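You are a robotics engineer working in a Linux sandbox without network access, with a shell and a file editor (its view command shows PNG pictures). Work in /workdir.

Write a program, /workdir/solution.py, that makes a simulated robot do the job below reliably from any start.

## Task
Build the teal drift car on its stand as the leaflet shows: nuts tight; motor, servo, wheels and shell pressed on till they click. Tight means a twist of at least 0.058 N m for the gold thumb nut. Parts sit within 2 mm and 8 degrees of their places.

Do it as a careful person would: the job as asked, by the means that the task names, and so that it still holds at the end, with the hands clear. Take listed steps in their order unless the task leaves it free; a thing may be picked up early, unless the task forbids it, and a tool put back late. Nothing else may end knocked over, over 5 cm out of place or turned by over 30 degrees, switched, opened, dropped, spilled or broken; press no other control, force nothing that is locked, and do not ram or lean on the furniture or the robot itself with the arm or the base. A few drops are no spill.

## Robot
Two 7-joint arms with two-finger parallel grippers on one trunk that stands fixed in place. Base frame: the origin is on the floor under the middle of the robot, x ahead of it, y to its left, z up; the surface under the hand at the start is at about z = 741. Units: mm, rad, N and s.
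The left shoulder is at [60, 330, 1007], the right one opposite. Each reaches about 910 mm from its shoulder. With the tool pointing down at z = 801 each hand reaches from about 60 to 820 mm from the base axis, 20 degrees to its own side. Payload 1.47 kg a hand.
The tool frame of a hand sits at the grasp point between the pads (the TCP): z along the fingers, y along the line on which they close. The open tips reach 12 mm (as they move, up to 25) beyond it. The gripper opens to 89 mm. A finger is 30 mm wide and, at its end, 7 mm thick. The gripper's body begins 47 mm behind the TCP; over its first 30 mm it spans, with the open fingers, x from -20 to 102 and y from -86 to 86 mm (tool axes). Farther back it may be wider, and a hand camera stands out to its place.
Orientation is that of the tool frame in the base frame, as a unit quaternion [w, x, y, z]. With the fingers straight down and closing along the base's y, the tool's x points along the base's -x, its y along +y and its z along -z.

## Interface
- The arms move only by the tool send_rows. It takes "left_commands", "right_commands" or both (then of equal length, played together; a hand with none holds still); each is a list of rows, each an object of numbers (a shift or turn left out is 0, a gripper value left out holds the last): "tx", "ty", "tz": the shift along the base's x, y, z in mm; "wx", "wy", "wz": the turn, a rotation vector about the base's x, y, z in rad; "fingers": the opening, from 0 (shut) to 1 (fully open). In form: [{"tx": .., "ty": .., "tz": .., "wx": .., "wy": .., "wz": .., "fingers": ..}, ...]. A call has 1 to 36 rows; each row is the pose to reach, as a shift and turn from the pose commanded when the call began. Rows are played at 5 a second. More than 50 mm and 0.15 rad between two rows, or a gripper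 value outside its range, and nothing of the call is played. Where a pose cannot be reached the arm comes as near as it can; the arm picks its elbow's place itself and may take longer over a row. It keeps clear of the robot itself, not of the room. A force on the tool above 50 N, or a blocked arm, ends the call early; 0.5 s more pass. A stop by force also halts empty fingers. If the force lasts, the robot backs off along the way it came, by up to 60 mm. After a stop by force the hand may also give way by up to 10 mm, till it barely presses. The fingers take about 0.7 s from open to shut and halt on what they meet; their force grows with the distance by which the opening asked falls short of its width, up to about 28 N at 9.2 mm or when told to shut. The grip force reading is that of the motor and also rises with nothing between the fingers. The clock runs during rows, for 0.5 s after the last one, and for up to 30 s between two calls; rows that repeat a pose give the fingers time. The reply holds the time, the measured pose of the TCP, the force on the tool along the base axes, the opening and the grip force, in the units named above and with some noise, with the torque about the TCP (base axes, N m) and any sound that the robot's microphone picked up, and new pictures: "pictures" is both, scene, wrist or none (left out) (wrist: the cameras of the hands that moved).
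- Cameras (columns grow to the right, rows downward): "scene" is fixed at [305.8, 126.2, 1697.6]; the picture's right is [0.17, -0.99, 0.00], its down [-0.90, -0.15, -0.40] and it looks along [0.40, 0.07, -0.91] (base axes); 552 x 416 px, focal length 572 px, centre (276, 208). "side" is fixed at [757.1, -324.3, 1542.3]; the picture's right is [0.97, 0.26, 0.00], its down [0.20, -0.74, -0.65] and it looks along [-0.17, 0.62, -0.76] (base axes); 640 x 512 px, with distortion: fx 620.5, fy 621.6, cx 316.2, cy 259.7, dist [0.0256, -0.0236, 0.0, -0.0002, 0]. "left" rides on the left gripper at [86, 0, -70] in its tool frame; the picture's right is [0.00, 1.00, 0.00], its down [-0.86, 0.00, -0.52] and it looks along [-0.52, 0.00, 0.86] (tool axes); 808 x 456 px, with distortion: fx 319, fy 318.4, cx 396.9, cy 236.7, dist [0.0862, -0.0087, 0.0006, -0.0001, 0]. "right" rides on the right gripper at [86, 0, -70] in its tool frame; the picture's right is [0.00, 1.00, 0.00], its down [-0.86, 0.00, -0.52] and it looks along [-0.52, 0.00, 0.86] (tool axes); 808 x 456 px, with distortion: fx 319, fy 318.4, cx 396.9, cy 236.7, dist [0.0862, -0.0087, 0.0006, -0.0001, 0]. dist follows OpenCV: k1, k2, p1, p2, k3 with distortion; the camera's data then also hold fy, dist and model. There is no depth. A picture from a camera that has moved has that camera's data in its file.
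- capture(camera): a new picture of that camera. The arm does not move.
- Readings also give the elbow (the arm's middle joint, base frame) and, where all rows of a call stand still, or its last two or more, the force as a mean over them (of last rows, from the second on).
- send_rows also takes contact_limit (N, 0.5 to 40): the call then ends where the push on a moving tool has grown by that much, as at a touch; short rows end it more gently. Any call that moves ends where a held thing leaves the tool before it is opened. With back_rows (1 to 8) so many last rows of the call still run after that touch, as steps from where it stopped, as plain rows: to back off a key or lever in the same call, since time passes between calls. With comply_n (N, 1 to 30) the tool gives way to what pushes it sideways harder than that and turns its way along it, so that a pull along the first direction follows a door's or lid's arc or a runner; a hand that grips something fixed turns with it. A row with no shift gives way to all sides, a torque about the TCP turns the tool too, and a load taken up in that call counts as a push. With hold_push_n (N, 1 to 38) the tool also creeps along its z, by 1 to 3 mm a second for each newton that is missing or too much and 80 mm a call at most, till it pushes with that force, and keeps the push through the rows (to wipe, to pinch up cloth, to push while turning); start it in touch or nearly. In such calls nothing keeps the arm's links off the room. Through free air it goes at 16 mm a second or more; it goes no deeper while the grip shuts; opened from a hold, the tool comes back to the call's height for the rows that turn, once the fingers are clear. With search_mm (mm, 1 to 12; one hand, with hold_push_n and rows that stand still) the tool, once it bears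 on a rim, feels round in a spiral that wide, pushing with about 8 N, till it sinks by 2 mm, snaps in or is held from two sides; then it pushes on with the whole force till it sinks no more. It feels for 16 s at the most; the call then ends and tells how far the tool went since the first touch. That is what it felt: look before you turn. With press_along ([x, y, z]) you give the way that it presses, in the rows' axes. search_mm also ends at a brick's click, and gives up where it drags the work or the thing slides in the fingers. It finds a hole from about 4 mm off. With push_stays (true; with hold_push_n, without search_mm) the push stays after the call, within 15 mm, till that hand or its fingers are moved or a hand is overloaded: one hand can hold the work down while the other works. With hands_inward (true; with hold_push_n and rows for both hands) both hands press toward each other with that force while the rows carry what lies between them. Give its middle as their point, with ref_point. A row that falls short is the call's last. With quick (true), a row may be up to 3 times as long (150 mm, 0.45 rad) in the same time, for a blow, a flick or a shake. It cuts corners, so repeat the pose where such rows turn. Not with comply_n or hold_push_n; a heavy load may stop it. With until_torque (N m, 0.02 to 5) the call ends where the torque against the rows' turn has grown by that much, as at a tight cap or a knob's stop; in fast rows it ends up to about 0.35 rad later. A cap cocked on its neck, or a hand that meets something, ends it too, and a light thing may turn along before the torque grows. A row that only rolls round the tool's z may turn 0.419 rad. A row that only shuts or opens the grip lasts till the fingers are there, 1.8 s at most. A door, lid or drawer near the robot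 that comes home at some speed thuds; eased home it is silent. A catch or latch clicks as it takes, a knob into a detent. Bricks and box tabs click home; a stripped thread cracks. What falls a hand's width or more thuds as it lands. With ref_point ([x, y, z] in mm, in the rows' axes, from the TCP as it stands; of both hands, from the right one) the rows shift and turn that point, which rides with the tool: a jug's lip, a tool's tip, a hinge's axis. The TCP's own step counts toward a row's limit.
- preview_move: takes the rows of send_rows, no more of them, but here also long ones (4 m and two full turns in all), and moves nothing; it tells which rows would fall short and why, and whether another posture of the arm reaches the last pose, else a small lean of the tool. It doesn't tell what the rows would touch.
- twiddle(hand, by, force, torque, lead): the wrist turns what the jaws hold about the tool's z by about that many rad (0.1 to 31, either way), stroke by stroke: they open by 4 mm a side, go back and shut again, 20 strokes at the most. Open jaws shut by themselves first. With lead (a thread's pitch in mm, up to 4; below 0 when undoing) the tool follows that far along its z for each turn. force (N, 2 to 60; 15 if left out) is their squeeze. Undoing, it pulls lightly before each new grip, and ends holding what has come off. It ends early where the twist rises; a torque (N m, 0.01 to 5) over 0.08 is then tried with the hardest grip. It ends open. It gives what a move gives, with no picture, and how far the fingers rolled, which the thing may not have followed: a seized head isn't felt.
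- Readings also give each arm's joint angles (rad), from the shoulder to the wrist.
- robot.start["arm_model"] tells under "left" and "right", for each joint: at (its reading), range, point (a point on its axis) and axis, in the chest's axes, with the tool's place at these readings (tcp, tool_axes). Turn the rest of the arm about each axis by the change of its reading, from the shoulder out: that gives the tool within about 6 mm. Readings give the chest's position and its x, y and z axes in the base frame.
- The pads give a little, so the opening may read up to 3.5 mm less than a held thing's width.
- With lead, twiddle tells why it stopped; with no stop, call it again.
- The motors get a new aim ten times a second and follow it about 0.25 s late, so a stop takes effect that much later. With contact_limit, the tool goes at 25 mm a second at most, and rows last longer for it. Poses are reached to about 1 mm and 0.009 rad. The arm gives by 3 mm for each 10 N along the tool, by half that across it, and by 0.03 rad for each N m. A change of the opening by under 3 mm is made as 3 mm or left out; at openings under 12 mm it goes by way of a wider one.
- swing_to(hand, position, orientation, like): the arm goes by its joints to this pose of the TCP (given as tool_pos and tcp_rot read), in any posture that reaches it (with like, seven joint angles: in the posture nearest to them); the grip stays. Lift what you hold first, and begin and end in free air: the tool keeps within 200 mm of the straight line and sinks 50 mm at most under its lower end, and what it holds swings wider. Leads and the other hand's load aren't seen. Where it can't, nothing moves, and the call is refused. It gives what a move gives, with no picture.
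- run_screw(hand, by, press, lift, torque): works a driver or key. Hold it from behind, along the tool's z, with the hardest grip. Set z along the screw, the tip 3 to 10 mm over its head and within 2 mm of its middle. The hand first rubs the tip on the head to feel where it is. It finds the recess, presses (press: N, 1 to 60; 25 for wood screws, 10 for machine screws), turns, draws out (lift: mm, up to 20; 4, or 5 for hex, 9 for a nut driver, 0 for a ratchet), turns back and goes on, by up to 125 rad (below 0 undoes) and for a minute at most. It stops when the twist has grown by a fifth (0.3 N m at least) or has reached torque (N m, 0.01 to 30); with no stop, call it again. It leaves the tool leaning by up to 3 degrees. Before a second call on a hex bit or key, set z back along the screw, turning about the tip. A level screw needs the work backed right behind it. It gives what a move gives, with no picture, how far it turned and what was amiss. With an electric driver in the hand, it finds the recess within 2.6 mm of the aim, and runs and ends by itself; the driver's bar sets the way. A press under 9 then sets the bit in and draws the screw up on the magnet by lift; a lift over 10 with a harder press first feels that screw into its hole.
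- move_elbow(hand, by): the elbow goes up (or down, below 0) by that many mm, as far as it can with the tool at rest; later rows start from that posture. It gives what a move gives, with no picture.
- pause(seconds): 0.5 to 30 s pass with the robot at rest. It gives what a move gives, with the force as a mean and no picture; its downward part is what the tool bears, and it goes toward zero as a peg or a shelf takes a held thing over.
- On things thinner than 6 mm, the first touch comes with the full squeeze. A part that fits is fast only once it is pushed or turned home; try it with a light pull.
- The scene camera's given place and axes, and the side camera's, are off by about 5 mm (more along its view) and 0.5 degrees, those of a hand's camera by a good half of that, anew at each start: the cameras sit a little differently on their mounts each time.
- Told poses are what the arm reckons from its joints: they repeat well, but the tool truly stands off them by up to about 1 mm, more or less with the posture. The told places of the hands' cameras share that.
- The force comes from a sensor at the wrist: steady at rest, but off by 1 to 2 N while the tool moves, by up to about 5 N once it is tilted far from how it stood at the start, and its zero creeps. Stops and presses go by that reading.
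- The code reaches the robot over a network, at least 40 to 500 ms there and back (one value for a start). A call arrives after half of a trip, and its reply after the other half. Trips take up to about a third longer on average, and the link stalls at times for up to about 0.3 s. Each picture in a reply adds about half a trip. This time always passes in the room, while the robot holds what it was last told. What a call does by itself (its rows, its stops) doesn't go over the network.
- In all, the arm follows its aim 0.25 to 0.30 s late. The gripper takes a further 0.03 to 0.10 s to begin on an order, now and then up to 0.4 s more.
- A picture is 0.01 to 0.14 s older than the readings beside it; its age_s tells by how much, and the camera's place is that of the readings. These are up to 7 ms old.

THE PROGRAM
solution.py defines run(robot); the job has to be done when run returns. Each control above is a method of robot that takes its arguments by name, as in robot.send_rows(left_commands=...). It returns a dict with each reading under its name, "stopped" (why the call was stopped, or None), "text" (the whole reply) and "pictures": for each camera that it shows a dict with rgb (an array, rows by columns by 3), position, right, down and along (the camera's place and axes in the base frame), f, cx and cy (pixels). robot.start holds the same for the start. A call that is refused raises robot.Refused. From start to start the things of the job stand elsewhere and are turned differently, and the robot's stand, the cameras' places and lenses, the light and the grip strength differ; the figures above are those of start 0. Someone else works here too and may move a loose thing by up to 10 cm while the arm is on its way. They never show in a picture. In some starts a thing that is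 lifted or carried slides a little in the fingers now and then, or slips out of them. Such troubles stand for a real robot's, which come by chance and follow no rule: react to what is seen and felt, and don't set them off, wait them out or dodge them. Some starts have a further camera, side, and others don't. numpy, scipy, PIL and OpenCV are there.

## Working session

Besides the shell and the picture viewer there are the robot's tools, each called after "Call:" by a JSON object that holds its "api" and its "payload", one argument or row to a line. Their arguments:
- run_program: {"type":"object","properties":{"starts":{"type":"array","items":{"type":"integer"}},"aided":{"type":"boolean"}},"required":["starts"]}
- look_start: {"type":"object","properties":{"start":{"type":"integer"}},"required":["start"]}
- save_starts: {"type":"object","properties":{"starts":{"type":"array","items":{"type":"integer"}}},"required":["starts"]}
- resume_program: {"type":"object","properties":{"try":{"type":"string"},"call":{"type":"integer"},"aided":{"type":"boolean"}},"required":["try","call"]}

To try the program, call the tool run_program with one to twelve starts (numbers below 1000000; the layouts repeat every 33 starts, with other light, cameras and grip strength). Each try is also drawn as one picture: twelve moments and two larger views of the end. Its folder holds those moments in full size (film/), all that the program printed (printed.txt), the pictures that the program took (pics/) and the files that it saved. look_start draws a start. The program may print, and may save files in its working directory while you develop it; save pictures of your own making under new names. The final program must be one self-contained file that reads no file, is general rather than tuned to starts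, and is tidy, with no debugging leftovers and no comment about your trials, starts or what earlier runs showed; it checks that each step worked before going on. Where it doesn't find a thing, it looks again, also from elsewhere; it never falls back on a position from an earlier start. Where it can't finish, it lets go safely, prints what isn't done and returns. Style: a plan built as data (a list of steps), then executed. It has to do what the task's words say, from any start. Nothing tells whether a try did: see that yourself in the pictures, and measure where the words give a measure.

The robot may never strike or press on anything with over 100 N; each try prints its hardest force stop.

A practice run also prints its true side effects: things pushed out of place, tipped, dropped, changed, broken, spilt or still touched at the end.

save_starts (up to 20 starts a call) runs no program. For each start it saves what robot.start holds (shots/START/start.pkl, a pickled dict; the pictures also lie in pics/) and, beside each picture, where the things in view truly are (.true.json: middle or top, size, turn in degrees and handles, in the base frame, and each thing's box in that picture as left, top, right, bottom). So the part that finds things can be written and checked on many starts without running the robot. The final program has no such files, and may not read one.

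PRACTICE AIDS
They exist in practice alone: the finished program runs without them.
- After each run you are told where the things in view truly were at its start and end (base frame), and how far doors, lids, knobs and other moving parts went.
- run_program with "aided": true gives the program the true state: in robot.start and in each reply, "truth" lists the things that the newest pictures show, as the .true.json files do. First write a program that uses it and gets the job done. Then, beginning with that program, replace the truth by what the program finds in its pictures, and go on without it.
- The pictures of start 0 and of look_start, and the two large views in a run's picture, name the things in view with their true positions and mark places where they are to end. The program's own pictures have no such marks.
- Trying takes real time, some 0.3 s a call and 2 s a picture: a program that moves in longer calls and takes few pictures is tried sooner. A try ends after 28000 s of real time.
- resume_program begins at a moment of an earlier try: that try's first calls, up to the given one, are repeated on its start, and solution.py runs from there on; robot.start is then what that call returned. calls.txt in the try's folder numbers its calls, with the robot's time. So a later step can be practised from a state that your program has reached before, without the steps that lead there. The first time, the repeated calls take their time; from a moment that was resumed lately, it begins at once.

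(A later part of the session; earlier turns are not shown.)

View /workdir/v/m.png

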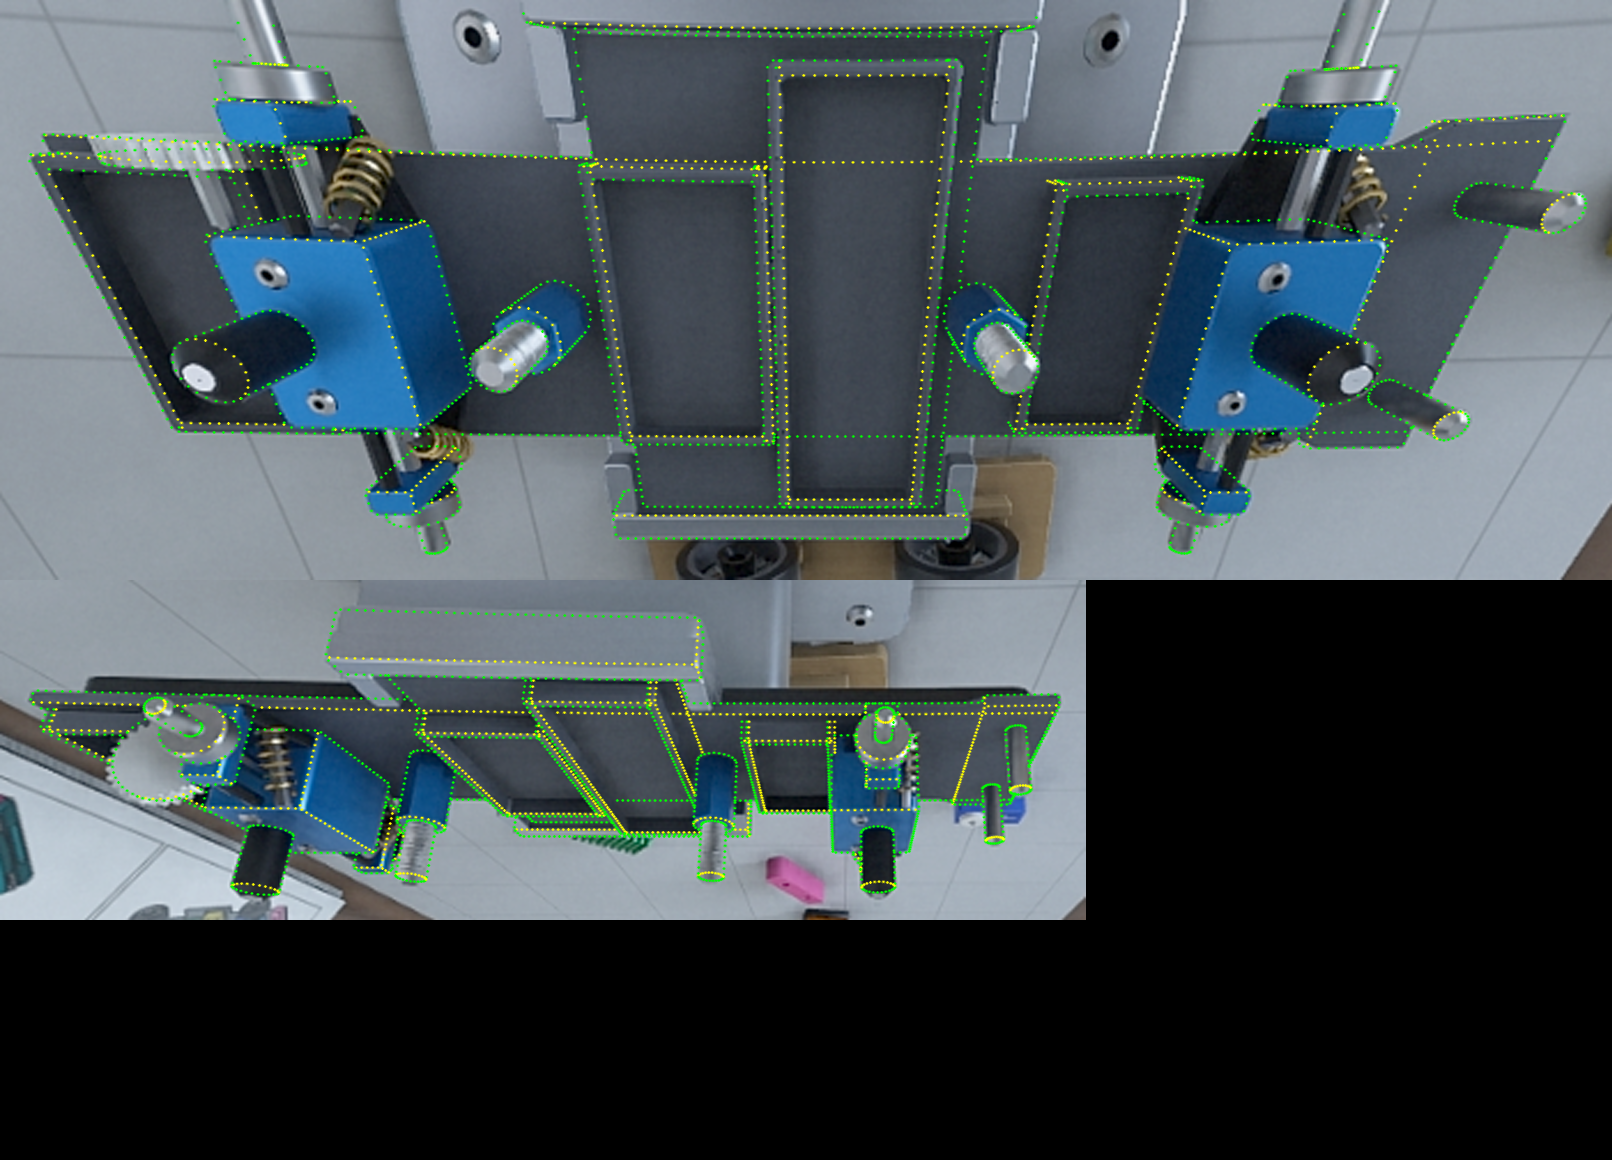

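```bash
cd /workdir; ls; cat src/a_geom.py; cat src/b_view.py
```

```text
armfit.py
cal5.pkl
cam0.py
dim_ch.py
dims.py
exp.py
gridcal.py
lib0.py
meas.py
mont.py
pics
runs
shots
solution.py
src
start0
util.py
v
"""Builds the teal drift car on its stand, in the order of the leaflet.

Lengths are mm and angles rad; poses are 4x4 matrices in the base frame unless said otherwise.
The car's frame has x from the bumper to the motor, z up and its origin under the chassis plate.
"""
import itertools
from dataclasses import dataclass, field

import cv2
import numpy as np
from scipy.ndimage import map_coordinates
from scipy.spatial.transform import Rotation

X, Y, Z = np.eye(3)
DEG = np.pi / 180


class Trouble(Exception):
    """A step did not go as planned."""


# ---------------------------------------------------------------- geometry

def rot(vector):
    return cv2.Rodrigues(np.asarray(vector, float))[0]


def rotvec(matrix):
    return Rotation.from_matrix(matrix[:3, :3]).as_rotvec()


def pose(place=(0, 0, 0), turn=(0, 0, 0)):
    """A pose from a place and a rotation vector or matrix."""
    result = np.eye(4)
    result[:3, :3] = turn if np.ndim(turn) == 2 else rot(turn)
    result[:3, 3] = place
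    return result


def inv(frame):
    return pose(-frame[:3, :3].T @ frame[:3, 3], frame[:3, :3].T)


def apply(frame, points):
    return np.asarray(points, float) @ frame[:3, :3].T + frame[:3, 3]


def shifted(frame, by):
    return pose(by) @ frame


def nudged(frame, step):
    """The pose after a small step in its own axes: three mm, then three hundredths of a rad."""
    return frame @ pose(step[:3], np.asarray(step[3:6]) / 100)


def step_between(first, second):
    relative = inv(first) @ second
    return np.r_[relative[:3, 3], 100 * rotvec(relative)]


def gap(first, second):
    """Distance and angle between two poses."""
    step = step_between(first, second)
    return np.linalg.norm(step[:3]), np.linalg.norm(step[3:]) / 100


def unit(vectors):
    return vectors / (np.linalg.norm(vectors, axis=-1, keepdims=True) + 1e-12)


def orthonormal(matrix):
    left, _, right = np.linalg.svd(matrix)
    return left @ right


def heading(direction):
    return np.arctan2(direction[1], direction[0])


# ---------------------------------------------------------------- shapes

@dataclass
class Solid:
    """A convex prism: an outline drawn out along an axis."""
    outline: np.ndarray
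    low: float
    high: float
    colour: str
    axis: int = 2
    curved: bool = False

    def corners(self):
        rings = [np.c_[self.outline, np.full(len(self.outline), level)] for level in (self.low, self.high)]
        return np.roll(np.vstack(rings), self.axis + 1, axis=1)

    def faces(self):
        n = len(self.outline)
        sides = [[k, (k + 1) % n, n + (k + 1) % n, n + k] for k in range(n)]
        return sides + [list(range(n))[::-1], list(range(n, 2 * n))]


def block(xs, ys, zs, colour):
    (x0, x1), (y0, y1), (z0, z1) = sorted(xs), sorted(ys), sorted(zs)
    return Solid(np.array([[x0, y0], [x1, y0], [x1, y1], [x0, y1]], float), z0, z1, colour)


def rod(centre, radius, span, colour, axis=2, sides=24):
    """A cylinder along an axis; the centre's own coordinate on that axis is not used."""
    angles = (np.arange(sides) + 0.5) * 2 * np.pi / sides
    middle = np.roll(centre, -axis - 1)[:2]
    return Solid(middle + radius * np.c_[np.cos(angles), np.sin(angles)], *sorted(span), colour, axis, True)


def slab(half_x, half_y, radius, zs, colour):
    """A plate with rounded corners."""
    angles = np.linspace(0, np.pi / 2, 5)
    arcs = [np.array([sx * (half_x - radius), sy * (half_y - radius)])
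            + radius * np.c_[np.cos(angles + k * np.pi / 2), np.sin(angles + k * np.pi / 2)]
            for k, (sx, sy) in enumerate(((1, 1), (-1, 1), (-1, -1), (1, -1)))]
    return Solid(np.vstack(arcs), *zs, colour, 2, True)


def both(half):
    return -half, half


class Shape:
    """Solids with points sampled along their edges; those given as `screens` only hide edges."""

    def __init__(self, solids, screens=(), spacing=1.0):
        self.solids = list(solids) + list(screens)
        self.planes, corners, samples = [], [], []
        for number, solid in enumerate(self.solids):
            points, faces, first = solid.corners(), solid.faces(), sum(map(len, corners))
            normals = unit(np.array([np.cross(points[f[1]] - points[f[0]], points[f[2]] - points[f[1]])
                                     for f in faces]))
            self.planes.append((normals, np.array([n @ points[f[0]] for n, f in zip(normals, faces)])))
            corners.append(points)
            n = len(solid.outline)
            for k in range(n if number < len(solids) else 0):
                after = (k + 1) % n
                for a, b, face, soft in ((k, after, n, False), (n + k, n + after, n + 1, False),
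                                         (k, n + k, (k - 1) % n, solid.curved)):
                    count = max(1, round(np.linalg.norm(points[a] - points[b]) / spacing))
                    samples += [(first + a, first + b, (i + 0.5) / count, soft, *normals[k], *normals[face])
                                for i in range(count)]
        samples = np.array(samples)
        self.corners = np.vstack(corners)
        self.ends, self.share = samples[:, :2].astype(int), samples[:, 2:3]
        self.soft, self.normals = samples[:, 3] > 0, samples[:, 4:].reshape(-1, 2, 3)
        starts, stops = self.corners[self.ends[:, 0]], self.corners[self.ends[:, 1]]
        self.points, self.tangents = starts + self.share * (stops - starts), unit(stops - starts)
        self.bounds = np.array([self.corners.min(0), self.corners.max(0)])

    def hides(self, points, eye):
        """Which of the points lie behind or inside a solid, seen from the eye."""
        hidden = np.zeros(len(points), bool)
        rays = eye - points
        for normals, offsets in self.planes:
            rate, room = rays @ normals.T, offsets - 0.05 - points @ normals.T
            reach = room / np.where(abs(rate) < 1e-9, 1e-9, rate)
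            enter = np.where(rate < 0, reach, 0).max(1)
            hidden |= np.maximum(enter, 0) < np.where(rate >= 0, reach, 1).min(1)
        return hidden

    def seen_edges(self, eye):
        """The edge samples that show from the eye, and which of them are on a solid's outline."""
        facing = np.einsum('nkc,nc->nk', self.normals, eye - self.points) > 0
        outline = facing[:, 0] ^ facing[:, 1]
        index = np.flatnonzero(outline | (facing[:, 0] & ~self.soft))
        index = index[~self.hides(self.points[index], eye)]
        return index, outline[index]

    def boxes(self):
        """The bounding box of each solid, as (low, high) corners."""
        return [(s.corners().min(0), s.corners().max(0)) for s in self.solids]


# ---------------------------------------------------------------- pictures

class View:
    """A picture with its camera; `mount` corrects the told camera pose."""

    def __init__(self, picture, mount=np.eye(4)):
        axes = np.array([picture['right'], picture['down'], picture['along']], float).T
        self.told = pose(picture['position'], orthonormal(axes))
        self.frame = self.told @ mount
        self.rgb = np.asarray(picture['rgb'])[:, :, :3]
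        self.focal = np.array([picture['f'], picture.get('fy') or picture['f']], float)
        self.centre = np.array([picture['cx'], picture['cy']], float)
        self.dist = np.zeros(5) if picture.get('dist') is None else np.array(picture['dist'], float)
        self.size = np.array(self.rgb.shape[1::-1])
        self.screens = []
        self.cache = {}

    @property
    def eye(self):
        return self.frame[:3, 3]

    def project(self, points, frame=None):
        frame = self.frame if frame is None else frame
        local = (np.asarray(points, float) - frame[:3, 3]) @ frame[:3, :3]
        flat = np.clip(local[..., :2] / np.maximum(local[..., 2:], 1e-3), -1.8, 1.8)
        x, y = flat[..., 0], flat[..., 1]
        k1, k2, p1, p2, k3 = self.dist
        r2 = x * x + y * y
        gain = 1 + r2 * (k1 + r2 * (k2 + r2 * k3))
        bent = np.stack([x * gain + 2 * p1 * x * y + p2 * (r2 + 2 * x * x),
                         y * gain + p1 * (r2 + 2 * y * y) + 2 * p2 * x * y], -1)
        return bent * self.focal + self.centre

    def on_level(self, pixels, z):
        """Where the rays through these pixels meet a level plane."""
        lens = np.array([[self.focal[0], 0, self.centre[0]], [0, self.focal[1], self.centre[1]], [0, 0, 1]])
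        flat = cv2.undistortPointsIter(np.asarray(pixels, float).reshape(-1, 1, 2), lens, self.dist,
                                       None, None, (3, 30, 1e-8)).reshape(-1, 2)
        rays = np.c_[flat, np.ones(len(flat))] @ self.frame[:3, :3].T
        return self.eye + rays * ((z - self.eye[2]) / np.minimum(rays[:, 2], -1e-3))[:, None]

    def scale(self, points):
        """Pixels for each mm at these points."""
        return self.focal[0] / np.maximum((points - self.eye) @ self.frame[:3, 2], 1)

    def shows(self, points, border=4):
        """Which of the points are in the picture and not behind one of its screens."""
        points = np.atleast_2d(points)
        pixels = self.project(points)
        shown = ((pixels > border) & (pixels < self.size - 1 - border)).all(-1)
        for shape, frame in self.screens:
            index = np.flatnonzero(shown)
            back = inv(frame)
            shown[index] = ~shape.hides(apply(back, points[index]), apply(back, self.eye))
        return shown

    def smooth(self):
        if 'smooth' not in self.cache:
            self.cache['smooth'] = cv2.GaussianBlur(self.rgb.astype(np.float32), (0, 0), 0.6)
        return self.cache['smooth']


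def profiles(image, pixels, normals, offsets, along=(-1.5, 0, 1.5)):
    """The image sampled across an edge at each pixel, averaged along the edge."""
    tangents = normals[:, ::-1] * [1, -1]
    total = 0
    for side in along:
        at = (pixels + side * tangents)[:, None] + offsets[..., None] * normals[:, None]
        at = at.astype(np.float32)
        total = total + cv2.remap(image, at[..., 0], at[..., 1], cv2.INTER_CUBIC, borderMode=cv2.BORDER_REPLICATE)
    return total / len(along)


def image_normals(view, points, tangents):
    pixels = view.project(points)
    run = view.project(points + 0.1 * tangents) - pixels
    return pixels, unit(run)[:, ::-1] * [-1, 1], np.linalg.norm(run, axis=1) * 10 / view.scale(points)


def find_edges(view, points, tangents, reach):
    """Looks up to `reach` px across each edge sample: the pixels found, their normals and their weights."""
    pixels, normals, length = image_normals(view, points, tangents)
    offsets = np.arange(-np.ceil(reach) - 1.5, np.ceil(reach) + 1.6, 0.5)
    colours = profiles(view.smooth(), pixels, normals, offsets[None])
    change = np.linalg.norm(colours[:, 2:] - colours[:, :-2], axis=2)
    level = cv2.blur(colours.max(2), (5, 1))[:, 1:-1]
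    offsets = offsets[1:-1]
    middle = change[:, 1:-1]
    strength = middle / np.sqrt(level[:, 1:-1] + 15)
    peaks = (middle >= change[:, :-2]) & (middle > change[:, 2:])
    liking = np.sqrt(strength) * peaks * np.exp(-0.5 * (offsets[1:-1] / (0.7 * reach)) ** 2)
    best, rows = liking.argmax(1), np.arange(len(points))
    before, peak, after = (change[rows, best + k] for k in range(3))
    found = offsets[best + 1] + 0.25 * (before - after) / np.minimum(before - 2 * peak + after, -1e-6)
    weights = np.clip(strength[rows, best] - 0.25, 0, 1) * peaks[rows, best] * (abs(found) <= reach)
    return pixels + np.clip(found, -reach, reach)[:, None] * normals, normals, weights * (length > 0.25)


def jacobian(residuals, size):
    here = residuals(np.zeros(size))
    return here, np.array([(residuals(1e-3 * e) - here) * 1e3 for e in np.eye(size)]).T


def fit_edges(views, shape, start, spread, reaches=(5, 3, 2, 1.5), prior=None):
    """Refines a pose on the edges in the views.

    `spread` says how far the pose may be from `prior`, in the units of `nudged`; a row of it for each
    freedom that has its own direction. Returns the pose and the share of the outline that was found.
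    """
    frame, prior = start, start if prior is None else prior
    freedoms = np.diag(spread) if np.ndim(spread) == 1 else np.asarray(spread)
    stiffness = np.linalg.inv(freedoms.T @ freedoms + 1e-8 * np.eye(6))
    samples = []
    for view in views:
        index, outline = shape.seen_edges(apply(inv(frame), view.eye))
        shown = view.shows(apply(frame, shape.points[index]))
        if shown.sum() > 8:
            samples.append((view, shape.points[index[shown]], shape.tangents[index[shown]], outline[shown]))
    if not samples:
        return start, 0.0
    outline = np.concatenate([s[3] for s in samples])
    for reach in reaches:
        found = [find_edges(view, apply(frame, points), tangents @ frame[:3, :3].T, reach)
                 for view, points, tangents, _ in samples]
        weights = np.concatenate([f[2] for f in found])

        def residuals(step):
            moved = nudged(frame, step)
            return np.concatenate([((view.project(apply(moved, points)) - pixels) * normals).sum(1)
                                   for (view, points, _, _), (pixels, normals, _) in zip(samples, found)])

        errors, slopes = jacobian(residuals, 6)
        off, step = step_between(prior, frame), np.zeros(6)
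        for tolerance in np.geomspace(reach, max(0.25 * reach, 0.4), 6):
            trust = weights * np.where(outline, 1, 0.3) / (1 + ((errors + slopes @ step) / tolerance) ** 2) ** 2
            weighted = slopes.T * trust / 0.8 ** 2
            step = -np.linalg.solve(weighted @ slopes + stiffness, weighted @ errors + stiffness @ off)
        frame, errors = nudged(frame, step), errors + slopes @ step
    return frame, float(np.mean(((weights > 0.1) & (abs(errors) < 0.9))[outline]))
```

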